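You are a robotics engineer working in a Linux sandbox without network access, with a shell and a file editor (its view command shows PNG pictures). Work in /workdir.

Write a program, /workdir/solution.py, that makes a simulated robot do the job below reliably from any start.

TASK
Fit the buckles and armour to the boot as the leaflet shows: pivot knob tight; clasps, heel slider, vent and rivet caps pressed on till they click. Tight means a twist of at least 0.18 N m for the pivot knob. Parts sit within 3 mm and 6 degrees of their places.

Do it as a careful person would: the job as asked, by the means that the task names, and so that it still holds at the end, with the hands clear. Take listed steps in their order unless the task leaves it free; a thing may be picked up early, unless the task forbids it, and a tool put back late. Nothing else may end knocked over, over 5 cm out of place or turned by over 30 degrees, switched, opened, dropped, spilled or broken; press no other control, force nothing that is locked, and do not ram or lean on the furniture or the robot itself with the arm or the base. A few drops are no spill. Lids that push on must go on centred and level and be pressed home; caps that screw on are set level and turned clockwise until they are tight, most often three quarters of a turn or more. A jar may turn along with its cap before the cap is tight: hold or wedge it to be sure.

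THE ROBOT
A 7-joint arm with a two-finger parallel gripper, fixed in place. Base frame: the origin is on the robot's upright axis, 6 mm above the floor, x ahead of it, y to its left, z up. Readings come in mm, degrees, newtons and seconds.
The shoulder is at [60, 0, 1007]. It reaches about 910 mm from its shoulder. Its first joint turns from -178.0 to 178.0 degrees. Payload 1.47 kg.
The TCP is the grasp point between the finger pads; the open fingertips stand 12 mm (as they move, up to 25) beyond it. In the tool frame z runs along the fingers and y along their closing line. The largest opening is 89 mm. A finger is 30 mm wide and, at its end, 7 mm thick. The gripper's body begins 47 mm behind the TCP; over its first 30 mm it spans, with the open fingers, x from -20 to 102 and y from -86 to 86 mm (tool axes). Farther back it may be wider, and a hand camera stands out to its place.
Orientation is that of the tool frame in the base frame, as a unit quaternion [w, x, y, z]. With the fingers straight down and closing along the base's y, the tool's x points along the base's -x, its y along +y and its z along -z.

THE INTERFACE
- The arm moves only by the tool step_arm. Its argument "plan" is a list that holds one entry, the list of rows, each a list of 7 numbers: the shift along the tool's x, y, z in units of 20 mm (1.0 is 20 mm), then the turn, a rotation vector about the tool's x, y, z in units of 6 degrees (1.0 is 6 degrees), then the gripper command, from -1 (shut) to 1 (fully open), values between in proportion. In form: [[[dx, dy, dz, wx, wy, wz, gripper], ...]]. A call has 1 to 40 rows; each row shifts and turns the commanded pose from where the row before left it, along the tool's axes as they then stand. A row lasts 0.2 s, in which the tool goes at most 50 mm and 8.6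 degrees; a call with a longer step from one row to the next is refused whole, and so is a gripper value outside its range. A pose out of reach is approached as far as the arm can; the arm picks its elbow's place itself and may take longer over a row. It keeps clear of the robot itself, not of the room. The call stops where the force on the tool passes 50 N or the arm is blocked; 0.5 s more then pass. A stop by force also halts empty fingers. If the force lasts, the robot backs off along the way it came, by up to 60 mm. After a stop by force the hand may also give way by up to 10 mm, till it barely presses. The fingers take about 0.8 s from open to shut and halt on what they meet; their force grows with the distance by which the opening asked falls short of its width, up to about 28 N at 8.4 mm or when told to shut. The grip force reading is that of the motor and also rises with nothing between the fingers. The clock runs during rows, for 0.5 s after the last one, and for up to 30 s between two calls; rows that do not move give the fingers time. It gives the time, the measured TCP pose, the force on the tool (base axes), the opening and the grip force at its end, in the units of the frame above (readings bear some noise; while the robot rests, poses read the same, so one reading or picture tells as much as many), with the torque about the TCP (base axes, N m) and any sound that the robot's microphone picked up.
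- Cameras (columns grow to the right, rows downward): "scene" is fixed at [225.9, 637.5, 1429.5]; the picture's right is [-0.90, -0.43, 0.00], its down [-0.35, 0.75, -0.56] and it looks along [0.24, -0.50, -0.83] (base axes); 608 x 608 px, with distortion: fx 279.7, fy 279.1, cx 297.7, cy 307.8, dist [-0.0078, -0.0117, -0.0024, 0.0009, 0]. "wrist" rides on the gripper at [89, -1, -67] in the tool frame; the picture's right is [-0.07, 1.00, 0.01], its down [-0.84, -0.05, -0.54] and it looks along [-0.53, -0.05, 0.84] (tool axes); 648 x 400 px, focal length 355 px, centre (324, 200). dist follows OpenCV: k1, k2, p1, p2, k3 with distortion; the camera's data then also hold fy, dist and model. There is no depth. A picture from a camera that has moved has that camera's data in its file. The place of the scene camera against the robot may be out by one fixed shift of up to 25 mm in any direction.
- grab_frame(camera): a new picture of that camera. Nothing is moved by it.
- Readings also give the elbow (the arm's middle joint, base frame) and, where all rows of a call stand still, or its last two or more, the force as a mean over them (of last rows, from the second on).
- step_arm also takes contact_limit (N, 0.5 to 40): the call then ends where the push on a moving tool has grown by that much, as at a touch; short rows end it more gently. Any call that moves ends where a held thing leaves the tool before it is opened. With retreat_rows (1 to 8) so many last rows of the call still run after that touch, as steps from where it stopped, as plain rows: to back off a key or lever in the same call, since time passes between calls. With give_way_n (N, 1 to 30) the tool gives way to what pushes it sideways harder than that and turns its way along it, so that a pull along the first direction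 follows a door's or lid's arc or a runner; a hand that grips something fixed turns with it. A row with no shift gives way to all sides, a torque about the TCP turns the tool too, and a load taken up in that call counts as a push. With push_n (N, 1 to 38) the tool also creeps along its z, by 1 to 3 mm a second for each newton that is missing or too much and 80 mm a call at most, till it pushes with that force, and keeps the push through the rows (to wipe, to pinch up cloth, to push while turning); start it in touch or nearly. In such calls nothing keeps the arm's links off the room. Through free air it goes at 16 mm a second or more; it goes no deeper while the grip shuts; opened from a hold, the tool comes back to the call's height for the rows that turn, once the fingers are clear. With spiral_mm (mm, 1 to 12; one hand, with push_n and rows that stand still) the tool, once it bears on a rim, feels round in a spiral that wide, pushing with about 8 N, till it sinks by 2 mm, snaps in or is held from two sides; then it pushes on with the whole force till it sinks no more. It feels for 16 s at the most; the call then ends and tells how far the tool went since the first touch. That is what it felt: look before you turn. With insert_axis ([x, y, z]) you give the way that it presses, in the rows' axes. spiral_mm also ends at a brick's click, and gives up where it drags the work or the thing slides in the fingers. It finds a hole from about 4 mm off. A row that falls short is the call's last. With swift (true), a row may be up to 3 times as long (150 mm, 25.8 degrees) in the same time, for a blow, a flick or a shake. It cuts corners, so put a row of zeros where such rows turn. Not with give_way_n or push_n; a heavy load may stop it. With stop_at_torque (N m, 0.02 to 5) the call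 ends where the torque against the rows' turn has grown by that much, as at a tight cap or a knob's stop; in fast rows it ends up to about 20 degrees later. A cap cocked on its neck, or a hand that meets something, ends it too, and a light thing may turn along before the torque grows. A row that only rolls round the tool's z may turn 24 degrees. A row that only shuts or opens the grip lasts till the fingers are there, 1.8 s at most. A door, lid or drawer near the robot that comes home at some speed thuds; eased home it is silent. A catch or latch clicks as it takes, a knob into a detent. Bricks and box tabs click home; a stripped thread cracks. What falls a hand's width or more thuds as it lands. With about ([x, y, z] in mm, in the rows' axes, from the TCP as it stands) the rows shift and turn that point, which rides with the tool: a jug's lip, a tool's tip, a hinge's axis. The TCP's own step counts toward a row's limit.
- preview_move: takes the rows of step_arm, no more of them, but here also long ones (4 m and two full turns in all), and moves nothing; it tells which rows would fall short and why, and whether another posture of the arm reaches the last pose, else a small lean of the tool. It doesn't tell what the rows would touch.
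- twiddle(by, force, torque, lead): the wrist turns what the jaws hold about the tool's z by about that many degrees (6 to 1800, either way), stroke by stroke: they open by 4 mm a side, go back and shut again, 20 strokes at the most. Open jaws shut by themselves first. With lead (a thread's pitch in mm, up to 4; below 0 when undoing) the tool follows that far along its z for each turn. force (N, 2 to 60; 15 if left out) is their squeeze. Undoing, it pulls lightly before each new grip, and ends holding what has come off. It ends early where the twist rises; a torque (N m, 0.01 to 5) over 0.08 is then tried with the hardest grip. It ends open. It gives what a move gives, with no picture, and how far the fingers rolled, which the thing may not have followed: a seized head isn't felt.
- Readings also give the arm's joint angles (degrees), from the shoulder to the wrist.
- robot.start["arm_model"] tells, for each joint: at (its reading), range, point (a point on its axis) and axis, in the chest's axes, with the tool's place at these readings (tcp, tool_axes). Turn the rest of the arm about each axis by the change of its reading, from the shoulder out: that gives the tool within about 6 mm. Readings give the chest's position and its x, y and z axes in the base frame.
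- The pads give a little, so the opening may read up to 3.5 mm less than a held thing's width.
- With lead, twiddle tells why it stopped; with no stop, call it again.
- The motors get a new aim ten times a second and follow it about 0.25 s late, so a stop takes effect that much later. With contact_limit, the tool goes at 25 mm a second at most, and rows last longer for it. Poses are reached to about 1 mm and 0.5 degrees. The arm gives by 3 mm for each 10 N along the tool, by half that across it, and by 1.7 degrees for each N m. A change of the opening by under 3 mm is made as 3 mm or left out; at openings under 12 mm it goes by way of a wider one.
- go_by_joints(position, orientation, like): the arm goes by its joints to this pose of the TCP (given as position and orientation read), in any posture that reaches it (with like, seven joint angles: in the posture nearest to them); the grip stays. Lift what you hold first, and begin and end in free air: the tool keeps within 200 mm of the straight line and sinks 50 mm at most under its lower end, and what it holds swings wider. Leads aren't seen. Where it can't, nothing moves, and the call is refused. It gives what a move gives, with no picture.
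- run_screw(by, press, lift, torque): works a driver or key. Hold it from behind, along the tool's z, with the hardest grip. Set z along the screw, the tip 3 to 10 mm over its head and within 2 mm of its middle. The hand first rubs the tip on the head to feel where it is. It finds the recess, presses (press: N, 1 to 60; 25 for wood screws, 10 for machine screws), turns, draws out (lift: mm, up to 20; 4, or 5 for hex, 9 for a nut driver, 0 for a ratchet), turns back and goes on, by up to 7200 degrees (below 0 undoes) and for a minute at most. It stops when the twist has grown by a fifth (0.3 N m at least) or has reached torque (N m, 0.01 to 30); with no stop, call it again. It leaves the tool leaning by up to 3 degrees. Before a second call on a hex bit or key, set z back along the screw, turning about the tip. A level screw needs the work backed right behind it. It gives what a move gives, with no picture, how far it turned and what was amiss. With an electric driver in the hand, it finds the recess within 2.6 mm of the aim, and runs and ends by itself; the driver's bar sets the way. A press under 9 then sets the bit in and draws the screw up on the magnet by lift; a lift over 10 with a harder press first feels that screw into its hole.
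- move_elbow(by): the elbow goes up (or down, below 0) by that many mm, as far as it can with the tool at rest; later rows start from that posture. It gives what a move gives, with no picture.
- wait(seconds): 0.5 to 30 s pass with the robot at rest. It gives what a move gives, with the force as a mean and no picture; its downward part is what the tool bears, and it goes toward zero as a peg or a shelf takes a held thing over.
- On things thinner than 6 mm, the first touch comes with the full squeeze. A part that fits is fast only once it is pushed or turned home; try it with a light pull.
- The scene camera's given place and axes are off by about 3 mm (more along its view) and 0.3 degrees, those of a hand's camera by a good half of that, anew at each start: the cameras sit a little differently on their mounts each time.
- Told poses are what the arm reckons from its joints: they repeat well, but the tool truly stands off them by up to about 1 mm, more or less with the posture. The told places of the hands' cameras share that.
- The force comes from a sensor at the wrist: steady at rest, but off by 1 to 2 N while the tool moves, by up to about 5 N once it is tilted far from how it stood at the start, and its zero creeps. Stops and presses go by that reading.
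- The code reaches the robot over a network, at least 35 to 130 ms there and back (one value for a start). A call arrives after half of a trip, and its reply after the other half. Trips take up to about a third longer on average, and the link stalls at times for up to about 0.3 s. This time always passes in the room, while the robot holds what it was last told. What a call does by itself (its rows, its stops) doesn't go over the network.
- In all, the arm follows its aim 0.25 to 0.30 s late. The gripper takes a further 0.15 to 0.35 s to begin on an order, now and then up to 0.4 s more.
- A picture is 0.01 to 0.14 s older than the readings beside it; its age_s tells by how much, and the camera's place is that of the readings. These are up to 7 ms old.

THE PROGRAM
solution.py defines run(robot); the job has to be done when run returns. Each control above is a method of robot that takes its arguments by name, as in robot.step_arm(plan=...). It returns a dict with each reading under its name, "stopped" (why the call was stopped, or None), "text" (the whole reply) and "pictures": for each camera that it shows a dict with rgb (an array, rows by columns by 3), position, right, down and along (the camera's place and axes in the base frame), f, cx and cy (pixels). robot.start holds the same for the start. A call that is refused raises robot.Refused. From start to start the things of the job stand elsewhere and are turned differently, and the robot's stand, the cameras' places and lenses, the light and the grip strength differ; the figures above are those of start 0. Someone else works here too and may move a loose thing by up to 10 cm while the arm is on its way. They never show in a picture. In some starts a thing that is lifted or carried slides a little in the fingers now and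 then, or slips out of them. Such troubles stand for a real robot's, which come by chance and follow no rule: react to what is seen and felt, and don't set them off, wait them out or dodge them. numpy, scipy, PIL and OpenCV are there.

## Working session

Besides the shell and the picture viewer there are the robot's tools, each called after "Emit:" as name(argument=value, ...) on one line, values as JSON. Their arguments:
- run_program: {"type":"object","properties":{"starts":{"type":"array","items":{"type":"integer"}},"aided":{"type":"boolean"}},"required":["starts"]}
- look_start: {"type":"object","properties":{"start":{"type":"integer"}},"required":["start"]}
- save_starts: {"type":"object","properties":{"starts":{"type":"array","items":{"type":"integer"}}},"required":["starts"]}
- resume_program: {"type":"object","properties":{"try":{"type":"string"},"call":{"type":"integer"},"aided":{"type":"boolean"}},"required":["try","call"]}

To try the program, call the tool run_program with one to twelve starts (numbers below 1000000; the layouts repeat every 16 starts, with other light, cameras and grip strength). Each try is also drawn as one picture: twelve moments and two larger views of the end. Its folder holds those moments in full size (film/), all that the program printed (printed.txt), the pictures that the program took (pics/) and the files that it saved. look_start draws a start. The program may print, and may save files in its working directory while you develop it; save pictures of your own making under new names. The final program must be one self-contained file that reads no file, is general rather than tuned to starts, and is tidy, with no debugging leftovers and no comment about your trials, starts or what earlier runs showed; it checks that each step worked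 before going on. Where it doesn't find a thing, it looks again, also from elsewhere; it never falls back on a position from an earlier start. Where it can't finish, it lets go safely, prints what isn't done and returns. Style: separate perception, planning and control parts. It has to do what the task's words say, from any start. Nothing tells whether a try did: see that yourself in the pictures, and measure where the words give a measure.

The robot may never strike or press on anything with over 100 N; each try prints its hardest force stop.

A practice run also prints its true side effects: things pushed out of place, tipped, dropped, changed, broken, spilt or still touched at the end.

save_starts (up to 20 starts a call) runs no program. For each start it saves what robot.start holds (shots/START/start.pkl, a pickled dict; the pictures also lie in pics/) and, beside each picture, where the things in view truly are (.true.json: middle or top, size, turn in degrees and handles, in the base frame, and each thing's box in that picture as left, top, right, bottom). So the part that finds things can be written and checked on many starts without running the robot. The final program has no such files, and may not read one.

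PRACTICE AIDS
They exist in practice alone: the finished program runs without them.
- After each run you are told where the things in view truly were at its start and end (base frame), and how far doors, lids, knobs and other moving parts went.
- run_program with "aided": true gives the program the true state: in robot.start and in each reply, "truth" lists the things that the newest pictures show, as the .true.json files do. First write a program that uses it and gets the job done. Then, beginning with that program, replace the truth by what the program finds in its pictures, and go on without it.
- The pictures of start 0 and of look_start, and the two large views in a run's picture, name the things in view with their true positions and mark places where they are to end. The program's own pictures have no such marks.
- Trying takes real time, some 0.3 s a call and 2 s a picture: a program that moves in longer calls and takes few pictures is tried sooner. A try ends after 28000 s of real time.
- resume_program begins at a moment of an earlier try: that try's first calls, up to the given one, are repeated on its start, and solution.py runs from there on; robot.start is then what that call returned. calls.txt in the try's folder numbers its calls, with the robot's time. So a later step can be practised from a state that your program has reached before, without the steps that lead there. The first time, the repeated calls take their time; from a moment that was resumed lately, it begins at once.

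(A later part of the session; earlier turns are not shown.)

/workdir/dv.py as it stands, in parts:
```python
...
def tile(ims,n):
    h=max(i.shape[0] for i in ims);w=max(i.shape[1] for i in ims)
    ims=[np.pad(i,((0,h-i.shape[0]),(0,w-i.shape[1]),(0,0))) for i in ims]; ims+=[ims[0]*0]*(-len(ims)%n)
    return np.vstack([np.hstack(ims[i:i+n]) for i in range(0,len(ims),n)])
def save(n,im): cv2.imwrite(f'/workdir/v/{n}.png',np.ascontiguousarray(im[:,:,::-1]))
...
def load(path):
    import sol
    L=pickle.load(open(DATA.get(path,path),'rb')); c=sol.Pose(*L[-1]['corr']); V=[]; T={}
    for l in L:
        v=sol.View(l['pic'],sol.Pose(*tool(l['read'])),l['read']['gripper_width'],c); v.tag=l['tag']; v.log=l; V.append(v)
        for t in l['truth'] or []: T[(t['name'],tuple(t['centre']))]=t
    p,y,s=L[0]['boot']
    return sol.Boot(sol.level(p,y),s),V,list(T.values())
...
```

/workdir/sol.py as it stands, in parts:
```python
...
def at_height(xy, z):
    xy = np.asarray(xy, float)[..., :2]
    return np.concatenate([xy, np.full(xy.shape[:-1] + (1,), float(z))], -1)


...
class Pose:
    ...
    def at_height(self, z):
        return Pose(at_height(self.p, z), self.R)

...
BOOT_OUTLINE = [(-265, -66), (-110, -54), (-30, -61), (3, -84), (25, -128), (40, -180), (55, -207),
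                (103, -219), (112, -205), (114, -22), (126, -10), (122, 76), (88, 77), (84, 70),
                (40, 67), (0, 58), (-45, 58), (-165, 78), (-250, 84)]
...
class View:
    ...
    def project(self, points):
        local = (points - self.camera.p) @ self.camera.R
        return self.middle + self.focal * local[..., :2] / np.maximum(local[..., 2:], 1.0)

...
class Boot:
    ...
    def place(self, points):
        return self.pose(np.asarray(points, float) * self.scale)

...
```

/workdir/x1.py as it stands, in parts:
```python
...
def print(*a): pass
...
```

```bash
cd /workdir && cat src/c1_view.py src/c2_boot.py
```

```text
# ======================================================================================
# Perception: pictures
# ======================================================================================


def sample(image, pixels):
    """The image's values at any array of pixel places, zero outside it."""
    flat = np.clip(pixels.reshape(-1, 2), -100, 4000).astype(np.float32)
    count = len(flat)
    rows = np.pad(flat, ((0, 512 - count % 512), (0, 0))).reshape(-1, 512, 2)
    values = cv2.remap(image, rows, None, cv2.INTER_LINEAR)
    values = values.reshape((-1,) + image.shape[2:])[:count]
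    return values.reshape(pixels.shape[:-1] + image.shape[2:])


def blur(image, sigma):
    return cv2.GaussianBlur(image, (0, 0), sigma)


def slopes(image):
    return (cv2.Scharr(image, cv2.CV_32F, 1, 0, scale=1 / 32),
            cv2.Scharr(image, cv2.CV_32F, 0, 1, scale=1 / 32))


def peaks(score, apart, least, most):
    """Rows and columns of the highest local maxima."""
    top = cv2.dilate(score, np.ones((2 * apart + 1,) * 2, np.uint8))
    rows, columns = np.nonzero((score >= top) & (score > least))
    order = np.argsort(-score[rows, columns])[:most]
    return rows[order], columns[order]


def told_camera(picture):
    axes = np.column_stack([picture["right"], picture["down"], picture["along"]])
    return Pose(picture["position"], Rotation.from_matrix(axes).as_matrix())


class View:
    """A picture with its camera and, for the wrist camera, the hand's pose and opening."""

    def __init__(self, picture, tool=None, opening=None, correction=Pose()):
        self.rgb = np.asarray(picture["rgb"], np.float32)
        self.focal = float(picture["f"])
        self.middle = np.array([picture["cx"], picture["cy"]], float)
        self.told = told_camera(picture)
        self.camera = self.told @ correction
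        self.tool, self.opening = tool, opening
        self._gradients = {}

    def project(self, points):
        local = (points - self.camera.p) @ self.camera.R
        return self.middle + self.focal * local[..., :2] / np.maximum(local[..., 2:], 1.0)

    def rays(self, pixels):
        return at_height((pixels - self.middle) / self.focal, 1.0) @ self.camera.R.T

    def on_plane(self, pixels, z):
        rays = self.rays(pixels)
        return self.camera.p + rays * (z - self.camera.p[2]) / np.minimum(rays[..., 2:], -0.05)

    def pixel_size(self, point):
        return float((point - self.camera.p) @ self.camera.R[:, 2]) / self.focal

    @cached_property
    def tone(self):
        """Logarithmic colours, in which a contrast is the same in light and in shade."""
        return np.log(self.rgb + 20.0)

    def gradient(self, sigma):
        if sigma not in self._gradients:
            self._gradients[sigma] = slopes(blur(self.tone, sigma))
        return self._gradients[sigma]

    @cached_property
    def clear(self):
        """One where the picture shows the room, zero at its rim and on the fingers."""
        mask = np.zeros(self.rgb.shape[:2], np.float32)
        mask[3:-3, 3:-3] = 1.0
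        if self.tool is not None:
            for corners in finger_outlines(self.opening):
                hull = cv2.convexHull(self.project(self.tool(corners)).astype(np.float32))
                cv2.fillConvexPoly(mask, np.round(hull).astype(np.int32), 0.0)
        return mask

    def sees(self, points):
        return sample(self.clear, self.project(points)) > 0.99

    def plan(self, z, centre=None, reach=420.0, step=1.0):
        """The picture as seen from straight above on a level plane: places, tones, validity."""
        rows, columns = self.rgb.shape[:2]
        if centre is None:
            centre = self.on_plane(self.middle, z)
        corners = self.on_plane(grid([0, columns], [0, rows]), z)
        low = np.maximum(corners.min(0), centre - reach)
        high = np.maximum(np.minimum(corners.max(0), centre + reach), low + 8 * step)
        xs, ys = (np.arange(low[i], high[i], step) for i in (0, 1))
        places = at_height(np.stack(np.meshgrid(xs, ys), -1), z)
        pixels = self.project(places)
        smooth = blur(self.tone, np.clip(0.4 * step / max(self.pixel_size(centre), 0.1), 0.3, 3))
        return places, sample(smooth, pixels), sample(self.clear, pixels) > 0.99


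# ======================================================================================
# Perception: the boot
# ======================================================================================


def dark_places(scene):
    """Where the fixed camera shows something large and dark within reach, best first."""
    z = SHOULDER[2] - 190.0
    axis = span(1000, 10)
    places = at_height(np.stack(np.meshgrid(axis, axis), -1) + SHOULDER[:2], z)
    seen = scene.sees(places)
    bright = sample(scene.rgb, scene.project(places)).max(-1)
    if not seen.any():
        return []
    dark = (seen & (bright < 0.5 * np.median(bright[seen]))).astype(np.float32)
    distance = norm((places - SHOULDER) * FLAT)
    score = (blur(dark, 6) - blur(dark, 18)) * ((distance > 400) & (distance < 780))
    return list(places[peaks(score, 20, 0.1, 4)])


def bright_dots(view, z):
    """Places on a level plane of small bright spots with dark surroundings."""
    places, tone, valid = view.plan(z)
    grey = tone.mean(-1)
    gx, gy = slopes(blur(grey, 2.0))
    (xx, xy), yy = slopes(gx), slopes(gy)[1]
    roundness = -(xx + yy) / 2 - np.hypot((xx - yy) / 2, xy)
    valid = cv2.erode(valid.astype(np.uint8), np.ones((9, 9), np.uint8)) > 0
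    if not valid.any():
        return np.zeros((0, 3))
    around = cv2.morphologyEx(blur(grey, 1.0), cv2.MORPH_OPEN, np.ones((11, 11), np.uint8))
    dark = cv2.dilate(around, np.ones((9, 9), np.uint8)) < np.percentile(grey[valid], 85) - 0.2
    return places[peaks(roundness * (dark & valid), 5, 0.006, 60)]


def match_pins(view, z):
    """Recognises the boot by its pattern of pins; gives their pixels by pin number."""
    dots = bright_dots(view, z)
    if len(dots) < 7:
        return {}
    seen, model = dots[:, :2] @ [1, 1j], PINS[:, :2] @ [1, 1j]
    tree = cKDTree(dots[:, :2])
    first, second = np.nonzero(~np.eye(len(seen), dtype=bool))
    best, best_score = {}, 5.5
    for i, j in combinations(range(len(model)), 2):
        if abs(model[j] - model[i]) < 100:
            continue
        factor = (seen[second] - seen[first]) / (model[j] - model[i])
        keep = (abs(factor) > 0.75) & (abs(factor) < 1.3)
        if not keep.any():
            continue
        placed = seen[first[keep], None] + factor[keep, None] * (model - model[i])
        miss, index = tree.query(np.stack([placed.real, placed.imag], -1))
        score = np.clip(1 - (miss / 6.0) ** 2, 0, None).sum(1)
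        k = score.argmax()
        if score[k] > best_score:
            best_score = score[k]
            best = {int(n): view.project(dots[index[k, n]]) for n in np.nonzero(miss[k] < 6)[0]}
    return best


def measure_pin(view, top, scale, reach):
    """The pixel of a pin's top near where it is expected, or None.

    A head with free shades on its flat, its bevel and its shank is slid over the picture.
    """
    size = view.pixel_size(top)
    around = top + grid([-5, 5], [-5, 5], [0])
    if size <= 0 or not view.sees(around).all():
        return None
    middle = view.project(top)
    pixels = middle + grid(*[span(6 * scale / size, 1)] * 2)
    flat, bevel = (view.on_plane(pixels, top[2] - d)[:, :2] - top[:2] for d in (0, PIN_BEVEL * scale))
    keep = norm(bevel) < PIN_RADIUS * scale + max(1.3, 2.5 * size)
    pixels, flat, bevel = pixels[keep], flat[keep], bevel[keep]
    run = bevel - flat
    depth = np.clip(-(bevel * run).sum(1) / np.maximum((run * run).sum(1), 1e-9), 0, 5)

    def within(offsets, radius):
        return 0.5 + 0.5 * np.tanh((radius * scale - norm(offsets)) / (0.8 * size))

    on_flat = within(flat, PIN_FLAT)
    on_head = np.maximum(on_flat, within(bevel, PIN_RADIUS))
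    on_shank = np.maximum(within(bevel + depth[:, None] * run, PIN_RADIUS) - on_head, 0)
    angle = np.arctan2(flat[:, 1], flat[:, 0])
    waves = [np.ones(len(angle))] + [f(k * angle) for k in (1, 2) for f in (np.cos, np.sin)]
    shades = [waves[0], on_flat, on_shank + 1e-6] + [(on_head - on_flat) * w for w in waves]
    basis = np.linalg.qr(np.column_stack(shades))[0]
    grey = blur(view.tone.mean(-1), 0.5)
    shift = np.zeros(2)
    for limit, step in ((reach / size, 0.6), (0.6, 0.1)):
        shifts = shift + grid(*[span(limit, step)] * 2)
        patches = sample(grey, pixels + shifts[:, None]).astype(float)
        patches -= patches.mean(1, keepdims=True)
        contrast = patches @ on_flat / on_flat.sum()
        explained = ((patches @ basis) ** 2).sum(1) / ((patches ** 2).sum(1) + 0.002 * len(pixels))
        explained *= contrast > 0.08
        shift = shifts[explained.argmax()]
    return middle + shift if explained.max() > 0.7 else None


@dataclass
class Boot:
    """The boot's frame and the size of the whole kit against its drawing."""

    pose: Pose
    scale: float

    def place(self, points):
        return self.pose(np.asarray(points, float) * self.scale)

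    @property
    def pins(self):
        return self.place(PINS)

    @property
    def table(self):
        return float(self.pose.p[2])

    def measure(self, view, reach, numbers=range(len(PINS))):
        found = {n: measure_pin(view, self.pins[n], self.scale, reach) for n in numbers}
        return {n: pixel for n, pixel in found.items() if pixel is not None}


def rough_boot(view, pins, z):
    """The boot from one picture, were its pins at the height z."""
    numbers = list(pins)
    seen = view.on_plane(np.array(list(pins.values())), z)[:, :2] @ [1, 1j]
    model = np.column_stack([PINS[numbers, :2] @ [1, 1j], np.ones(len(numbers))])
    factor, origin = np.linalg.lstsq(model, seen, rcond=None)[0]
    foot = z - abs(factor) * PINS[numbers, 2].mean()
    return Boot(level([origin.real, origin.imag, foot], np.angle(factor, deg=True)), abs(factor))


def adjust_boot(boot, sightings):
    """Fits the boot and the wrist camera's mounting error to pins seen in several views."""
    def unpack(x):
        return Boot(boot.pose @ level(x[:3], x[3]), boot.scale + x[4] / 100), small_move(x[5:11])

    def misses(x):
        guess, correction = unpack(x)
        found = []
        for (view, pins), sway in zip(sightings, x[11:].reshape(-1, 3)):
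            view.camera = (view.told @ correction).shifted(sway)
            found.append(view.project(guess.pins[list(pins)]) - list(pins.values()))
        return np.vstack(found)

    sightings = [(view, pins) for view, pins in sightings if pins]
    spread = np.r_[[200.0] * 5, [1.7] * 3, [0.2] * 3, [0.2] * 3 * len(sightings)]
    fit = least_squares(lambda x: np.r_[misses(x).ravel() / 0.3, x / spread],
                        np.zeros(len(spread)), loss="soft_l1", f_scale=2.0)
    error = float(np.median(norm(misses(fit.x))))
    boot, correction = unpack(fit.x)
    for view, _ in sightings:
        view.camera = view.told @ correction
    return boot, correction, error
```

```bash
cd /workdir && cat src/c3_parts.py
```

```text
# ======================================================================================
# Perception: the loose parts
# ======================================================================================


def visible_edges(shape, scale, pose, view):
    """The edge points that the view can show, in the part's frame, with directions and flags."""
    points, directions, face_a, face_b, sharp, mark = shape.edges
    points = points * scale
    to_eye = unit(pose.inverse()(view.camera.p) - points)
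    a, b = (face_a * to_eye).sum(1), (face_b * to_eye).sum(1)
    keep = ((a > 0) != (b > 0)) | ((a > 0) & sharp)
    flank = np.maximum(a, b) * shape.size[2] / view.pixel_size(pose.p)
    keep &= (points[:, 2] > 0.01) | (flank > 3.0)
    keep &= view.sees(pose(points))
    return points[keep], directions[keep], mark[keep]


def edge_normals(view, pose, points, directions):
    pixels = view.project(pose(points))
    along = unit(view.project(pose(points + 0.1 * directions)) - pixels)
    return pixels, np.column_stack([-along[:, 1], along[:, 0]])


def edge_strength(view, pixels, normals, mark, sigma):
    """The colour contrast across edges; a mark counts only where it is the darker side."""
    gx, gy = view.gradient(sigma)
    slope = sample(gx, pixels) * normals[..., :1] + sample(gy, pixels) * normals[..., 1:]
    grey = slope.mean(-1)
    colour = np.sqrt(grey ** 2 + 2 * ((slope - grey[..., None]) ** 2).sum(-1))
    return np.where(mark, np.maximum(grey, 0), colour)


def search_pose(view, shape, scale, pose, shifts, spins):
    """The best of all given shifts and turns of a part, both in its own frame."""
    points, directions, mark = (a[::2] for a in visible_edges(shape, scale, pose, view))
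    best, best_score = pose, 0.0
    for spin in spins if len(points) else []:
        tried = pose @ Pose(R=turn(*spin))
        normals = edge_normals(view, tried, points, directions)[1]
        moves = shifts @ pose.R.T
        strength = edge_strength(view, view.project(tried(points) + moves[:, None]), normals, mark, 1.3)
        score = (strength / (strength + 0.06)).mean(1)
        if score.max() > best_score:
            best, best_score = tried.shifted(moves[score.argmax()]), score.max()
    return best


def match_edges(view, shape, scale, pose, reach):
    """For each visible edge point: the picture's edge next to it, its normal and a weight."""
    points, directions, mark = visible_edges(shape, scale, pose, view)
    pixels, normals = edge_normals(view, pose, points, directions)
    steps = span(reach, 0.25)
    profile = edge_strength(view, pixels + steps[:, None, None] * normals, normals, mark, 0.8)
    profile = np.pad(profile, ((0, 0), (0, 1)))
    profile = cv2.GaussianBlur(profile, (1, 13), 0, sigmaY=2.0)[:, :-1]
    best = (profile * np.exp(-(steps[:, None] / reach) ** 2)).argmax(0)
    column = np.arange(len(points))
    for _ in range(4):
        best = np.clip(best, 1, len(steps) - 2)
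        best += np.argmax([profile[best + k, column] for k in (-1, 0, 1)], axis=0) - 1
    inside = (best > 0) & (best < len(steps) - 1)
    before, top, after = (profile[np.clip(best, 1, len(steps) - 2) + k, column] for k in (-1, 0, 1))
    between = np.clip((after - before) / np.maximum(4 * top - 2 * (before + after), 1e-9), -1, 1)
    found = pixels + (steps[best] + 0.25 * between)[:, None] * normals
    return points, found, normals, inside * top ** 2 / (top ** 2 + 0.035 ** 2), mark


def fit_pose(views, shape, scale, pose, free, reaches=(3.0, 2.0, 1.5)):
    """Refines the listed freedoms of a pose; gives it with the share of edges that agree."""
    def misses(x):
        move = np.zeros(6)
        move[free] = x
        moved = pose @ small_move(move)
        return moved, np.concatenate([((view.project(moved(points)) - found) * normals).sum(1)
                                      for view, (points, found, normals, _, _) in zip(views, matches)])

    for reach in reaches:
        matches = [match_edges(view, shape, scale, pose, reach) for view in views]
        weight = np.concatenate([match[3] for match in matches])
        if len(weight) < 8:
            return pose, 0.0
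        x = np.zeros(len(free))
        miss = misses(x)[1]
        jacobian = np.column_stack([(misses(0.1 * e)[1] - miss) / 0.1 for e in np.eye(len(free))])
        for soft in (reach, reach / 2, reach / 4, reach / 4):
            trust = weight / (1 + ((miss + jacobian @ x) / soft) ** 2)
            normal = jacobian.T @ (jacobian * trust[:, None]) + 0.01 * np.eye(len(free))
            x = -np.linalg.solve(normal, jacobian.T @ (trust * miss))
        pose, miss = misses(x)
    agreement = weight * np.exp(-(miss / 1.2) ** 2)
    mark = np.concatenate([match[4] for match in matches])
    shares = [agreement[group].mean() for group in (mark, ~mark) if group.sum() > 3]
    return pose, float(np.prod(shares) ** (1 / len(shares)))


@dataclass(eq=False)
class Part:
    """A part where it was last seen."""

    kind: Kind
    pose: Pose
    scale: float
    score: float = 1.0

    @property
    def centre(self):
        return self.pose(self.kind.shape.centre * self.scale)

    @property
    def corners(self):
        return self.pose(self.kind.shape.corners * self.scale)

    @property
    def points(self):
        return self.pose(self.kind.shape.edges[0] * self.scale)

    def covers(self, point):
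        shape = self.kind.shape
        offset = self.pose.inverse()(point) / self.scale - shape.centre
        return bool((abs(offset) < shape.size / 2 + 2)[:2].all())

    def overlaps(self, other):
        return self.covers(other.centre) or other.covers(self.centre)


def has_colour(colour, tone, ground):
    """Whether tones are of a named colour, given the brightness of what lies around."""
    red, yellow = tone[..., 0] - tone[..., 1], tone[..., 1] - tone[..., 2]
    light = tone.mean(-1) - ground
    plain = (abs(red) < 0.22) & (abs(yellow) < 0.28)
    return {"red": red > 0.4,
            "yellow": (red < 0.45) & (yellow > 0.45),
            "black": plain & (light < -0.33),
            "grey": plain & (light > -0.55),
            "white": plain & (light > -0.2)}[colour]


def looks_right(view, part):
    """Whether the part has its colour and, if that is a strong one, it ends at the outline."""
    ring = part.kind.shape.rings[1] * part.scale
    outward = ring - ring.mean(0)
    body = np.vstack([ring - share * outward for share in (0.15, 0.25, 0.4)])
    tone = np.median(sample(view.tone, view.project(part.pose(body))), axis=0)
    around = sample(view.tone, view.project(part.pose(ring + 12 * unit(outward)))).mean(-1)
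    colour, ground = part.kind.colour, np.percentile(around, 65)
    if not has_colour(colour, tone, ground):
        return False
    if colour in ("grey", "white"):
        return True
    outside = np.ones(view.clear.shape, np.uint8)
    cv2.fillConvexPoly(outside, cv2.convexHull(np.round(view.project(part.corners)).astype(np.int32)), 0)
    margin = 1.5 + 1.5 / view.pixel_size(part.centre)
    rim = (abs(cv2.distanceTransform(outside, cv2.DIST_L2, 3) - margin) < 0.7) & (view.clear > 0)
    if colour == "black":
        ground = tone.mean() + 0.55
    return bool(rim.any() and has_colour(colour, view.tone[rim], ground).mean() < 0.12)


def refit(view, part, reach=3.0, spin=6.0):
    """The part as the view shows it on the same level, close to where it is thought to be."""
    shape = part.kind.shape
    step = float(np.clip(1.5 * view.pixel_size(part.centre), 0.7, 1.5))
    shifts = grid(span(reach, step), span(reach, step), [0])
    spins = grid([0], [0], span(spin, 2) if shape.period else [0])
    pose = search_pose(view, shape, part.scale, part.pose, shifts, spins)
    pose, score = fit_pose([view], shape, part.scale, pose, [0, 1, 5] if shape.period else [0, 1])
    return replace(part, pose=pose, score=score)


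def outline_scores(directions, shape, scale, step):
    """How well a shape's top fits at each cell of a plan, and at which turn it fits best."""
    points, along, face_a, face_b, _, mark = shape.edges
    outline = (points[:, 2] > 0.01) & (np.minimum(face_a[:, 2], face_b[:, 2]) < 0.1) & (abs(along[:, 2]) < 0.1)
    points, along = (a[outline | mark, :2] @ [1, 1j] for a in (points * scale / step, along))
    half = int(abs(points).max()) + 1
    yaws = np.arange(0, shape.period or 1, min(15.0, 180.0 / half))
    scores = []
    for spin in np.exp(1j * np.radians(yaws)):
        kernel = np.zeros((2 * half + 1,) * 2, complex)
        cells = np.round(points * spin) + half * (1 + 1j)
        np.add.at(kernel, (cells.imag.astype(int), cells.real.astype(int)), -(along * spin) ** 2)
        scores.append(sum(cv2.filter2D(image, -1, weights.astype(np.float32) / len(points))
                          for image, weights in zip(directions, (kernel.real, kernel.imag))))
    return np.max(scores, axis=0), yaws[np.argmax(scores, axis=0)]


def edge_directions(tone, valid):
    """Two images that give the direction of each edge, whichever side is the brighter."""
    gx, gy = slopes(blur(tone, 0.6))
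    doubled = ((gx + 1j * gy) ** 2).mean(-1)
    doubled *= cv2.erode(valid.astype(np.uint8), np.ones((5, 5), np.uint8)) / (abs(doubled) + 0.04 ** 2)
    return [blur(image.astype(np.float32), 0.6) for image in (doubled.real, doubled.imag)]


def find_parts(view, kinds, table, scale, centre=None, reach=300.0, step=1.5):
    """All parts of the given kinds that the view shows lying on the table."""
    places, tone, valid = view.plan(table + 12 * scale, centre, reach, step)
    if not valid.any():
        return []
    directions = edge_directions(tone, valid)
    ground = cv2.medianBlur((tone.mean(-1) * 40).astype(np.uint8), 2 * int(30 / step) + 1) / 40.0
    found = []
    for kind in kinds:
        shape = kind.shape
        tinted = (has_colour(kind.colour, tone, ground) & valid).astype(np.float32)
        tinted = blur(tinted, 0.3 * shape.size[1] / step) > 0.25
        if not tinted.any():
            continue
        score, yaw = outline_scores(directions, shape, scale, step)
        for cell in zip(*peaks(score * tinted, int(4 / step), 0.25, 14)):
            for flip in (0, 180) if shape.period == 360 else (0,):
                pose = level(at_height(places[cell], table + kind.rest_z * scale), yaw[cell] + flip)
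                part = refit(view, Part(kind, pose, scale), reach=4.5)
                if part.score > 0.35 and view.sees(part.corners).mean() > 0.8 and looks_right(view, part):
                    found.append(part)
    return best_apart(found)


def best_apart(parts):
    """Of parts that claim the same place, the one that explains the most."""
    kept = []
    for part in sorted(parts, key=lambda p: -p.score * p.kind.shape.size[0] ** 0.2):
        if not any(part.overlaps(other) for other in kept):
            kept.append(part)
    return kept


def stereo_points(views):
    """Points in the room, from features that two of the views share."""
    sift, matcher = cv2.SIFT_create(contrastThreshold=0.02), cv2.BFMatcher()
    features = [(view, *sift.detectAndCompute(view.rgb.mean(-1).astype(np.uint8), view.clear.astype(np.uint8)))
                for view in views]
    points = [np.zeros((0, 3))]
    for (a, keys_a, looks_a), (b, keys_b, looks_b) in combinations(features, 2):
        base = b.camera.p - a.camera.p
        if min(len(keys_a), len(keys_b)) < 10 or norm(base) < 60:
            continue
        pairs = [m for m, n in matcher.knnMatch(looks_a, looks_b, k=2) if m.distance < 0.8 * n.distance]
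        if not pairs:
            continue
        ray_a = unit(a.rays(np.array([keys_a[m.queryIdx].pt for m in pairs])))
        ray_b = unit(b.rays(np.array([keys_b[m.trainIdx].pt for m in pairs])))
        across = np.cross(ray_a, ray_b)
        depth = (np.cross(base, ray_b) * across).sum(1) / np.maximum(norm(across) ** 2, 1e-9)
        meet = (abs(unit(across) @ base) < 2.5) & (depth > 80)
        points.append((a.camera.p + depth[:, None] * ray_a)[meet])
    return np.vstack(points)


def find_leaflet(views, boot):
    """Points that cover the leaflet's leaning face, or None if the views don't show it."""
    points = stereo_points(views)
    local = boot.pose.inverse()(points) / boot.scale
    off_boot = np.array([cv2.pointPolygonTest(np.float32(BOOT_OUTLINE), (x, y), True) < -15
                         for x, y, _ in local], bool)
    points = points[off_boot & (local[:, 2] > 20) & (local[:, 2] < 300) & (norm(local) < 750)]
    if len(points) < 40:
        return None
    trios = points[np.random.default_rng(0).integers(len(points), size=(3, 600))]
    normals = unit(np.cross(trios[1] - trios[0], trios[2] - trios[0]))
    near = abs(points @ normals.T - (trios[0] * normals).sum(1)) < 3.0
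    near &= (abs(normals[:, 2]) < 0.8) & (norm(normals) > 0.5)
    points = points[near[:, near.sum(0).argmax()]]
    if len(points) < 40:
        return None
    middle = points.mean(0)
    normal = np.linalg.svd(points - middle, full_matrices=False)[2][2]
    across = unit(np.cross(normal, UP))
    rise = np.cross(across, normal)
    side = (points - middle) @ across
    heights = np.arange(0, 275 * boot.scale, 7) + boot.table - middle[2]
    return middle + grid(np.arange(side.min() - 40, side.max() + 40, 8), heights) @ [across, rise / rise[2]]
```

```bash
cd /workdir && cat src/d_plan.py src/e1_arm.py x1.py x_log.py dv.py
```

```text
# ======================================================================================
# Planning
# ======================================================================================


def azimuth(point):
    return bearing(point - SHOULDER)


def radius(point):
    return float(norm((point - SHOULDER) * FLAT))


def wrist_distance(pose):
    to_shoulder = pose.inverse()(SHOULDER) + [0.0, 0.0, WRIST_BEHIND]
    return float(np.hypot(norm(to_shoulder[:2]) - WRIST_ASIDE, to_shoulder[2]))


def reachable(pose):
    return WRIST_REACH[0] < wrist_distance(pose) < WRIST_REACH[1]


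def within_reach(pose):
    """The pose, swung outward and at last drawn in by as much as the arm needs."""
    outward = heading(azimuth(pose.p))
    for _ in range(200):
        if wrist_distance(pose) < WRIST_REACH[1]:
            break
        if pose.R[:, 2] @ outward < 0.85:
            pose = Pose(pose.p, turn(*np.cross(outward, UP)) @ pose.R)
        else:
            pose = pose.shifted(-3.0 * outward)
    return pose


def wrist_setting(pose):
    """The hand's swing from the vertical and its roll, both against the arm's own plane."""
    R = turn(z=-azimuth(pose.p)) @ pose.R
    swing = Rotation.align_vectors([R[:, 2]], [-UP])[0]
    return swing.as_rotvec(degrees=True), bearing(swing.inv().apply(R[:, 0]))


def way_through(start, last_joint, goals, step):
    """Poses along straight lines, rolling the way that keeps the last joint off its stops."""
    way = []
    swing0, roll0 = wrist_setting(start)
    roll0 = wrap(roll0 + last_joint) - last_joint
    for end in goals:
        swing1, roll1 = wrist_setting(end)
        nearest = roll0 + wrap(roll1 - roll0)
        if abs(nearest) < 190 or abs(nearest - roll0) < 20:
            roll1 = nearest
        angle = norm(swing1 - swing0) + abs(roll1 - roll0 + wrap(azimuth(end.p) - azimuth(start.p)))
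        count = int(max(norm(end.p - start.p) / step, angle / 7.5)) + 1
        for t in np.arange(1, count + 1) / count:
            p = start.p + t * (end.p - start.p)
            swing, roll = swing0 + t * (swing1 - swing0), roll0 + t * (roll1 - roll0)
            way.append(Pose(p, turn(z=azimuth(p)) @ turn(*swing) @ hand_axes(roll)))
        start, swing0, roll0 = end, swing1, roll1
    return way


def looking_at(point, axes, distance, mount):
    """The hand's pose that has the point in the middle of the wrist camera's picture."""
    return Pose(point - axes @ mount([0.0, 0.0, distance]), axes)


def overlooking(point, distance, mount):
    """A pose that shows the point from as nearly straight above as the arm can manage."""
    first = int(np.clip((radius(point) - 250) / 8, 0, 32))
    for tilt in range(first, 70, 2):
        pose = looking_at(point, hand_axes(azimuth(point), tilt), distance, mount)
        if wrist_distance(pose) < WRIST_REACH[1] - 10:
            break
    return within_reach(pose)


def solid_points(outline, height):
    """Points on the top and the walls of an upright block."""
    outline = np.float32(outline)
    rim = np.vstack([np.linspace(a, b, int(norm(b - a) / 5) + 1, endpoint=False)
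                     for a, b in zip(outline, np.roll(outline, -1, axis=0))])
    cells = grid(*(np.arange(low, high, 8.0) for low, high in zip(outline.min(0), outline.max(0))))
    top = [cell for cell in cells if cv2.pointPolygonTest(outline, tuple(cell), False) > 0]
    return np.vstack([at_height(top, height)] + [at_height(rim, z) for z in np.arange(height, 0, -12.0)])


def clearance(pose, opening, points):
    """The distance from the hand to the nearest of the points, up to 30 mm."""
    local = pose.inverse()(points)
    local = local[(abs(local - [24, 0, -110]) < [120, 116, 170]).all(1)]
    boxes = hand_boxes(opening)
    outside = abs(local[:, None] - boxes.mean(1)) - abs(boxes[:, 1] - boxes[:, 0]) / 2
    return float(np.min(norm(np.maximum(outside, 0)) + np.minimum(outside.max(-1), 0), initial=30.0))


class Bench:
    """What is known of the table: the boot, the leaflet, the strap rest and the parts."""

    def __init__(self, boot):
        self.boot = boot
        self.fixture = boot.place(np.vstack([PINS] + [solid_points(*block) for block in FIXTURE]))
        self.leaflet = np.zeros((0, 3))
        self.rest = np.zeros((0, 3))
        self.loose = []
        self.fitted = []
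        self.travel_height = boot.table + 152.0 * boot.scale + 55.0

    def obstacles(self, without=None):
        parts = [part.points for part in self.loose + self.fitted if not (without and part.overlaps(without))]
        rest = [] if without and without.kind is STRAP else [self.rest]
        return np.vstack([self.fixture, self.leaflet, *rest, *parts])

    def hides(self, view, point):
        """Whether the boot or the leaflet stands between the camera and a point on the table."""
        ray = view.camera.p - point
        ray = ray / ray[2] * self.boot.scale
        x, y, _ = self.boot.pose.inverse()(point + 60 * ray) / self.boot.scale
        if cv2.pointPolygonTest(np.float32(BOOT_OUTLINE), (x, y), True) > 3:
            return True
        sight = point + np.arange(0, 270, 5)[:, None] * ray
        return len(self.leaflet) > 0 and cKDTree(self.leaflet).query(sight)[0].min() < 7

    def on_table(self, point):
        x, y, _ = self.boot.pose.inverse()(point)
        return -700 < x < 560 and -300 < y < 330

    def note(self, view, parts):
        """Takes newly seen parts into the list and gives those that can be real."""
        parts = [p for p in parts if self.on_table(p.centre) and not self.hides(view, p.centre)]
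        self.loose = best_apart(self.loose + parts)
        return parts

    def forget(self, part):
        self.loose = [other for other in self.loose if not other.overlaps(part)]

    def update(self, part):
        self.forget(part)
        self.loose.append(part)

    def wanted(self, kind):
        return sum(k is kind for k, _ in STEPS) - sum(part.kind is kind for part in self.fitted)

    def known(self, kind):
        """The likeliest loose parts of a kind, as many as are still to be fitted."""
        parts = sorted((part for part in self.loose if part.kind is kind), key=lambda part: -part.score)
        return parts[:self.wanted(kind)]

    def missing(self):
        return [kind for kind in KINDS if sum(p.score > 0.45 for p in self.known(kind)) < self.wanted(kind)]

    def seat(self, place):
        return self.boot.pose @ Pose(place.p * self.boot.scale, place.R)

    def way_up(self, pose):
        """Poses from the given one up to the travel height."""
        heights = np.arange(pose.p[2] + 20.0, self.travel_height - 10.0, 30.0)
        return [within_reach(pose.at_height(z)) for z in [*heights, max(pose.p[2], self.travel_height)]]


@dataclass
class Grasp:
    """A way to take a part, in the part's own frame."""

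    yaw: float
    tilt: float
    along: float
    width: float
    spare: float

    @property
    def opening(self):
        return min(self.width + self.spare, FULL_OPENING)

    def pose(self, part, tips=0.0):
        """The hand's pose with the shut fingers' lowest edge that far over the part's underside."""
        axes = hand_axes(part.pose.yaw + self.yaw, self.tilt)
        corner = -np.sign(self.tilt) * FINGER_HALF_WIDTH
        back = corner * max(0.0, 1 - abs(self.tilt) / 45) ** 2 * heading(part.pose.yaw + self.yaw)
        spot = part.pose([self.along, 0.0, 0.0]) + back + tips * UP
        return Pose(spot - axes @ [corner, 0.0, fingertip(self.width)], axes)


def fitting_grasps(part):
    """Upright grasps in which a part can go straight to its seat."""
    shape = part.kind.shape
    yaws = (0, 180) if shape.period else range(0, 360, 15)
    return [Grasp(yaw, 0.0, part.kind.grip_x * part.scale, shape.size[1] * part.scale, spare)
            for yaw, spare in product(yaws, (18.0, 9.0))]


def moving_grasps(part):
    """Any grasp that will do to move a part to a better place."""
    size, centre = part.kind.shape.size * part.scale, part.kind.shape.centre * part.scale
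    if part.kind.shape.period:
        ends = (0.0,) if part.kind is GUARD else (0.0, 0.3 * size[0], -0.3 * size[0])
        holds = [(yaw, along, size[1]) for yaw, along in product((0, 180), ends)]
        holds += [(yaw, centre[0], size[0]) for yaw in (90, 270) if size[0] < FULL_OPENING - 9]
    else:
        holds = [(yaw, 0.0, size[1]) for yaw in range(0, 360, 15)]
    tilts = (0, -12, 12, -22, 22, -30, 30, 38, 45, 52, 58)
    return [Grasp(yaw, tilt, along, width, spare)
            for (yaw, along, width), tilt, spare in product(holds, tilts, (18.0, 9.0))]


def best_grasp(bench, part, grasps, least):
    """The grasp that keeps best clear of everything, or None if none keeps the least distance."""
    points = bench.obstacles(without=part)
    points = points[norm((points - part.centre) * FLAT) < 300]
    best, best_merit = None, -np.inf
    for grasp in grasps:
        pose = grasp.pose(part, 1.0)
        camera_low = pose([114.0, 0.0, -58.0])[2] - bench.boot.table
        if not (reachable(pose) and reachable(pose.lifted(25)) and camera_low > 12):
            continue
        room = min(clearance(pose, grasp.opening, points), 14.0)
        roll = abs(wrist_setting(pose)[1])
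        merit = (room + 0.25 * grasp.spare - 0.12 * abs(grasp.tilt) - 0.05 * abs(grasp.along)
                 - 0.01 * roll - 0.05 * max(0.0, roll - 140))
        if room >= least and merit > best_merit and all(
                clearance(above, grasp.opening, points) >= least for above in bench.way_up(pose)):
            best, best_merit = grasp, merit
    return best


def free_spot(bench, part, hold, opening):
    """The hand's pose that lays a held part where it can be taken upright with room to spare."""
    points = bench.obstacles(without=part)
    spots = bench.boot.pose(grid(np.arange(-500, 360, 15), np.arange(-190, 150, 15), [0]))
    room = cKDTree(points[:, :2]).query(spots[:, :2])[0] - part.kind.shape.size[0] / 2
    tall = cKDTree(points[points[:, 2] > bench.boot.table + 40, :2]).query(spots[:, :2])[0]
    reach = norm((spots - SHOULDER) * FLAT)
    merit = (np.minimum(room, 45) + 0.4 * np.minimum(tall, 110) - 0.04 * norm(spots - part.centre)
             - 0.5 * np.maximum(0, abs(reach - 570) - 100))
    for spot in spots[np.argsort(-merit)[:80]]:
        for spin in (0, 30, -30, 60, -60, 90, -90):
            yaw = part.pose.yaw + wrap(azimuth(spot) - azimuth(part.centre)) + spin
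            pose = level(spot, yaw) @ Pose(-part.kind.shape.centre * FLAT) @ hold.inverse()
            if reachable(pose) and all(clearance(p, opening, points) > 8 for p in [pose] + bench.way_up(pose)):
                return pose
    return None


# ======================================================================================
# Control: the arm
# ======================================================================================


class Arm:
    """Moves the hand to poses in the base frame and keeps the latest readings."""

    def __init__(self, robot):
        self.robot = robot
        self.grip = 1.0
        self.correction = Pose()
        self.read(robot.start)
        self.told_mount = self.pose.inverse() @ self.look().told

    @property
    def mount(self):
        return self.told_mount @ self.correction

    def read(self, reply):
        w, x, y, z = reply["orientation"]
        self.pose = Pose(reply["position"], Rotation.from_quat([x, y, z, w]).as_matrix())
        self.opening = float(reply["gripper_width"])
        self.force = np.array(reply["force"], float)
        self.joints = np.array(reply["joint angles"], float)
        self.reply = reply
        return reply

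    def look(self):
        picture = self.robot.grab_frame(camera="wrist")["pictures"]["wrist"]
        return View(picture, self.pose, self.opening, self.correction)

    def rows(self, way):
        rows, here = [], self.pose
        for goal in way:
            count = int(max(norm(goal.p - here.p) / 48.0, here.angle_to(goal) / 8.3)) + 1
            shift, spin = (goal.p - here.p) / count, turn_vector(here.R.T @ goal.R) / count
            for k in range(count):
                axes = here.R @ turn(*(k * spin))
                rows.append([*(shift @ axes / 20.0).tolist(), *(spin / 6.0).tolist(), self.grip])
            here = goal
        return rows

    def follow(self, way, **options):
        """Goes through the poses; tells why it stopped early, or None."""
        rows = self.rows(way)
        for first in range(0, len(rows), 40):
            reply = self.read(self.robot.step_arm(plan=[rows[first:first + 40]], **options))
            if reply["stopped"]:
                return reply["stopped"]
        return None

    def go(self, goal, step=40.0, **options):
        return self.follow(way_between(self.pose, goal, step), **options)

    def go_elbow_up(self, goal):
        """Goes by the joints into the posture that has the elbow over the arm's line."""
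        x, y, z, w = Rotation.from_matrix(goal.R).as_quat().tolist()
        like = [azimuth(goal.p), 0.0, 0.0, 110.0, 0.0, 60.0, -wrist_setting(goal)[1]]
        self.read(self.robot.go_by_joints(position=goal.p.tolist(), orientation=[w, x, y, z], like=like))


import pickle
LOG=[]
_look=Arm.look
def _l(self,tag=''):
    y=self.robot.grab_frame(camera="wrist")
    LOG.append(dict(tag=tag,pic=y['pictures']['wrist'],truth=y.get('truth'),corr=(self.correction.p,self.correction.R),read={k:v for k,v in self.reply.items() if k not in('pictures','truth','text')}))
    return View(y['pictures']['wrist'], self.pose, self.opening, self.correction)
Arm.look=_l
np.set_printoptions(precision=2,suppress=True,linewidth=170)
def print(*a): pass
def run(robot):
  try:
    a=Arm(robot); az0=azimuth(a.pose.p); pitch=np.degrees(np.arcsin(-a.mount.R[0,2]))
    a.go_elbow_up(Pose(SHOULDER+420*heading(az0)+30*UP,hand_axes(az0,10)))
    c=[p for p in dark_places(View(robot.start['pictures']['scene'])) if abs(wrap(azimuth(p)-az0))<80][0]
    c=at_height(c,875)
    for k in range(2):
        a.go(looking_at(c-30*heading(azimuth(c)),hand_axes(azimuth(c),pitch),320,a.mount)); v=a.look('find'); m=match_pins(v,875); print('match',len(m))
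        if m: break
    b=rough_boot(v,m,875); S=[(v,m)]
    a.go(looking_at(b.place([-20,-70,135]),hand_axes(b.pose.yaw+90,pitch-20),290,a.mount)); v=a.look('find'); m=match_pins(v,875); S.append((v,m))
    b,c,e=adjust_boot(b,S); print(len(m),b.pose.p,b.pose.yaw,b.scale,e)
    if e>1.5 or not m: return
    S=[]
    for t,yaw,tilt in (([-165,20,133],0,pitch),([-165,20,133],0,0),([-130,20,133],-80,0),([10,0,133],-80,0),([60,-110,133],-80,0),([50,-120,133],0,0),([30,-30,133],0,pitch),([20,0,133],0,0),([20,-20,133],80,0),([-130,20,133],80,0)):
        a.go(looking_at(b.place(t),hand_axes(b.pose.yaw+90+yaw,tilt),190,a.mount)); v=a.look('boot'); S.append((v,b.measure(v,4)))
        if len(S)>1: b,c,e=adjust_boot(b,S); a.correction=c
    print(b.pose.p,b.pose.yaw,b.scale,c.p,turn_vector(c.R),e,a.joints)
    LOG[0]['boot']=(b.pose.p,b.pose.yaw,b.scale)
    a.read(robot.move_elbow(by=200)); print(a.joints); a.look('elbow')
    a.go(a.pose.at_height(b.table+310))
    for x,y in ((-450,0),(-450,-200),(-150,-220),(220,-200),(330,-60),(220,100)):
        t=b.pose([x,y,0]); az=azimuth(t); r=norm((t-SHOULDER)*FLAT)
        a.go(looking_at(t,hand_axes(az,pitch),430,a.mount)); a.look('survey')
    print(a.joints)
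  finally: pickle.dump(LOG,open('log.pkl','wb'))
import pickle
LOG=[]
_look=Arm.look
def _l(self,tag=''):
    y=self.robot.grab_frame(camera="wrist")
    LOG.append(dict(tag=tag,pic=y['pictures']['wrist'],truth=y.get('truth'),corr=(self.correction.p,self.correction.R),read={k:v for k,v in self.reply.items() if k not in('pictures','truth','text')}))
    return View(y['pictures']['wrist'], self.pose, self.opening, self.correction)
Arm.look=_l
np.set_printoptions(precision=2,suppress=True,linewidth=170)
import numpy as np, cv2, pickle
from scipy.spatial.transform import Rotation as Rot
np.set_printoptions(precision=2,suppress=True,linewidth=170)
def proj(c,P):
    P=np.asarray(P,float)-c['position']; z=P@c['along']
    return np.stack([c['cx']+c['f']*(P@c['right'])/z,c['cy']+c['f']*(P@c['down'])/z],-1)
def ray(c,u,v): return c['along']+c['right']*(u-c['cx'])/c['f']+c['down']*(v-c['cy'])/c['f']
def onz(c,u,v,z):
    d=ray(c,u,v); return c['position']+d*(z-c['position'][2])/d[2]
def tool(r):
    q=r['orientation']; return np.array(r['position']),Rot.from_quat([*q[1:],q[0]]).as_matrix()
def tile(ims,n):
    h=max(i.shape[0] for i in ims);w=max(i.shape[1] for i in ims)
    ims=[np.pad(i,((0,h-i.shape[0]),(0,w-i.shape[1]),(0,0))) for i in ims]; ims+=[ims[0]*0]*(-len(ims)%n)
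    return np.vstack([np.hstack(ims[i:i+n]) for i in range(0,len(ims),n)])
def save(n,im): cv2.imwrite(f'/workdir/v/{n}.png',np.ascontiguousarray(im[:,:,::-1]))
import glob,json
DATA={int(p.split('start')[1].split('/')[0]):p for p in sorted(glob.glob('/workdir/runs/00[567]_start*/log.pkl'))}
def load(path):
    import sol
    L=pickle.load(open(DATA.get(path,path),'rb')); c=sol.Pose(*L[-1]['corr']); V=[]; T={}
    for l in L:
        v=sol.View(l['pic'],sol.Pose(*tool(l['read'])),l['read']['gripper_width'],c); v.tag=l['tag']; v.log=l; V.append(v)
        for t in l['truth'] or []: T[(t['name'],tuple(t['centre']))]=t
    p,y,s=L[0]['boot']
    return sol.Boot(sol.level(p,y),s),V,list(T.values())
def truth_pose(t,b):
    import sol
    k={k.name:k for k in sol.KINDS}.get(t['name'])
    if not k: return None,None
    return k,sol.level([*t['centre'][:2],b.table+k.rest_z*b.scale],t['yaw']+(0 if k is sol.GUARD else 90))@sol.Pose(-k.shape.centre*sol.FLAT*b.scale)
```

View /workdir/start0/pics/000_scene.png

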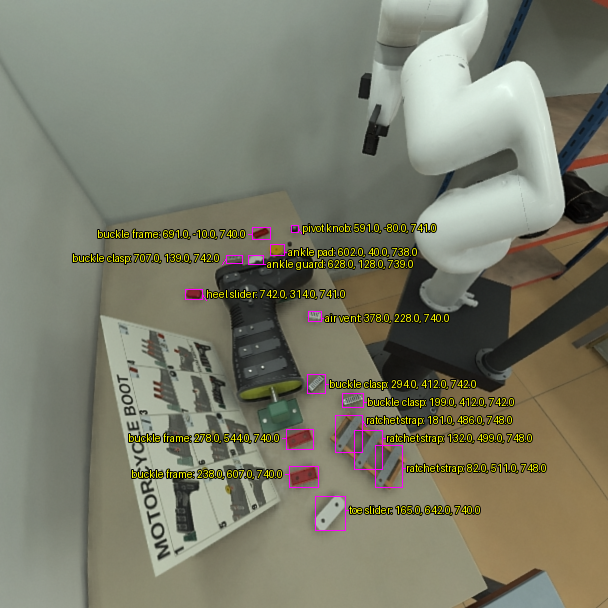

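```bash
cd /workdir && cat t8.py t6.py build.py kin.py; ls runs shots v
```

```text
from t6 import *
for i in sorted(DATA):
    b,V,T=load(i); B=Bench(b); T=[t for t in T if truth_pose(t,b)[0]]
    B.loose=[Part(*truth_pose(t,b),b.scale) for t in T]; out=[]
    for p in B.loose:
        g=best_grasp(B,p,fitting_grasps(p),4)
        if not g:
            g=best_grasp(B,p,moving_grasps(p),2)
            out.append((p.kind.name[-5:],int(radius(p.centre)),g and (g.yaw,g.tilt,int(g.along),int(clearance(g.pose(p,1),g.opening,B.obstacles(p))),free_spot(B,p,g.pose(p,1).inverse()@p.pose,g.opening) is not None)))
    print(i,out)
from t3 import *
import sys
M={ # name: (params, builder, yaw offset from truth)
'ratchet strap':([97,18,4,5,38.5,3.5],lambda p:Shape(prism(oblong(*p[:3]),p[3]),holes([p[4]],p[3],p[5]),360),90),
'buckle frame':([58,25,11,14,3.5,3.4],lambda p:Shape(prism(oblong(*p[:2]),p[2]),holes([-p[3],p[3]],p[4],p[5])),90),
'buckle clasp':([50,17,3,13,15.7,2.5,5.6,10,1.6],lambda p:Shape(bevelled(*p[:6]),slots(7,*p[6:9],p[4]+.2)),90),
'ankle pad':([24,8,3.4],lambda p:Shape(prism(disc(p[0],0,48),p[1]),holes([0],p[1]-.6,p[2]),0),0),
'ankle guard':([27.7,22.3,16,8.7,25.6,-9.2,25.6,-51.6,10.5,-56.5,8,3.4],lambda p:Shape(prism([(p[0],0),*p[1:9].reshape(4,2),(p[9],0),*(p[1:9].reshape(4,2)[::-1]*[1,-1])],p[10]),holes([-40,0],p[10],p[11]),360),0),
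'pivot knob':([13.5,10,7,14],lambda p:Shape(turned((p[0],0),(p[0],p[1]),(p[2],p[3])),[at_height(disc(p[2])[::-1],p[3])],0),0),
'air vent':([38,26,5,10,12.5,3,5,14,1.8],lambda p:Shape(bevelled(*p[:6]),slots(5,*p[6:9],p[4]+.2)),90),
'heel slider':([46,30,5,10,13.7,3.5],lambda p:Shape(bevelled(*p[:6])),90),
'toe slider':([72,27,7,11,20,3.4],lambda p:Shape(prism(oblong(*p[:3]),p[3]),holes([-p[4],p[4]],p[3]-.6,p[5])),90),
'rivet cap':([7.8,9,4.5,11.3],lambda p:Shape(turned((p[0],0),(p[0],p[1]),(p[2],p[3])),[],0),0)}
def draw(v,sh,s,P,n=200):
    pts=visible_edges(sh,s,P,v)[0]; c=v.project(P(sh.centre*s)); k=n/((max(sh.size)+14)/v.pixel_size(P.p))
    im=cv2.warpAffine(v.rgb,np.array([[k,0,n/2-k*c[0]],[0,k,n/2-k*c[1]]]),(n,n),flags=cv2.INTER_CUBIC).clip(0,255).astype('u1')
    for q in ((v.project(P(pts))-c)*k+n/2).round().astype(int):
        if 0<=q.min() and q.max()<n: im[q[1],q[0]]=(0,255,0)
    return im
def shapefit(name,p,mk,inst):
    p=np.array(p,float);p0=p.copy()
    def sc(p): sh=mk(p); return np.mean([fit_pose(V,sh,s,P,[0,1,5],(1.5,))[1] for V,s,P in inst])-.002*((p-p0)**2).sum()
    for st in (.5,.25,.12):
        for I in inst: I[2]=fit_pose(I[0],mk(p),I[1],I[2],[0,1,5])[0]
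        best=sc(p)
        for k in range(len(p)):
            for d in (st,-st):
                for _ in range(3):
                    q=p.copy();q[k]+=d;s=sc(q)
                    if s>best+1e-4: p,best=q,s
                    else: break
    print(name,p,round(best,2)); return p
if __name__=='__main__':
  L=pickle.load(open('runs/004_start0/log.pkl','rb')); c=small_move([-2.35,-1.1,2.55,-.08,-.01,.16]); ims=[]
  W=[View(l['pic'],Pose(*tool(l['read'])),88.8,c) for l in L]
  for i,vs in zip((12,15,6,7,1,13,11,2,8,14),[(18,19),(20,21),(22,23),(24,25),(26,27),(28,29),(24,25,10,14),(32,33),(34,35),(36,37)]):
    t=L[0]['truth'][i]; p,mk,dy=M[t['name']]; sh=mk(np.array(p,float)); V=[W[k] for k in vs]
    P=level([*t['centre'][:2],734.2+(11.5 if i==2 else 0)],t['yaw']+dy)@Pose(-sh.centre*FLAT*.97)
    I=[V,.97,P]; p=shapefit(t['name'],p,mk,[I]); print('     ',I[2].p-P.p,fit_pose(V,mk(p),.97,I[2],[0,1,2,5])[0].p[2].round(1))
    ims+=[draw(v,mk(p),.97,I[2],260) for v in V[:2]]
  save('a',tile(ims,5))
import sys,glob
def build(extra=None,out='solution.py'):
    s=''.join(open(f).read() for f in sorted(glob.glob('/workdir/src/*.py')))
    if extra: s+='\n\n'+open(extra).read()
    open('/workdir/'+out,'w').write(s.rstrip('\n')+'\n')
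if __name__=='__main__': build(sys.argv[1] if len(sys.argv)>1 else None); build(None,'sol.py')
import numpy as np
from scipy.spatial.transform import Rotation as Rot
def fk(m,q,chest=np.array([0,0,1007.])):
    R=np.eye(3); t=np.zeros(3); pts=[]
    for a,p,q0,qi in zip(m['axis'],m['point'],m['at'],q):
        a=np.array(a);p=np.array(p); pts.append(R@p+t+chest)
        Ri=Rot.from_rotvec(a/np.linalg.norm(a)*np.radians(qi-q0)).as_matrix()
        t=R@(p-Ri@p)+t; R=R@Ri
    return R@m['tcp']+t+chest, R@np.array(m['tool_axes']).T, np.array(pts)
runs:
002_start0
004_start0
005_start5
005_start9
006_start1
006_start10
006_start11
006_start12
006_start13
006_start14
006_start2
006_start3
006_start4
006_start6
006_start7
006_start8

shots:
0
1
10
1005
11
12
13
14
15
16
17
2
21
3
32
37
4
5
6
7
8
9

v:
a.png
b.png
sc0.png
sc1.png
```

```bash
cd /workdir && cat > t9.py <<'E'
from dv import *
from sol import *
b,V,T=load(4)
ims=[]
for v in V:
    if v.tag in('find','survey'):
        im=v.rgb.astype('u1').copy()
        for z in (60,122):
            P=v.project(b.place(at_height(BOOT_OUTLINE,z)))
            cv2.polylines(im,[P.round().astype('i4')],True,(0,255,0) if z==60 else (255,0,0),1)
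        ims.append(im)
save('a',tile(ims,2)); print(len(ims))
E
python3 t9.py
```

```text
8
```

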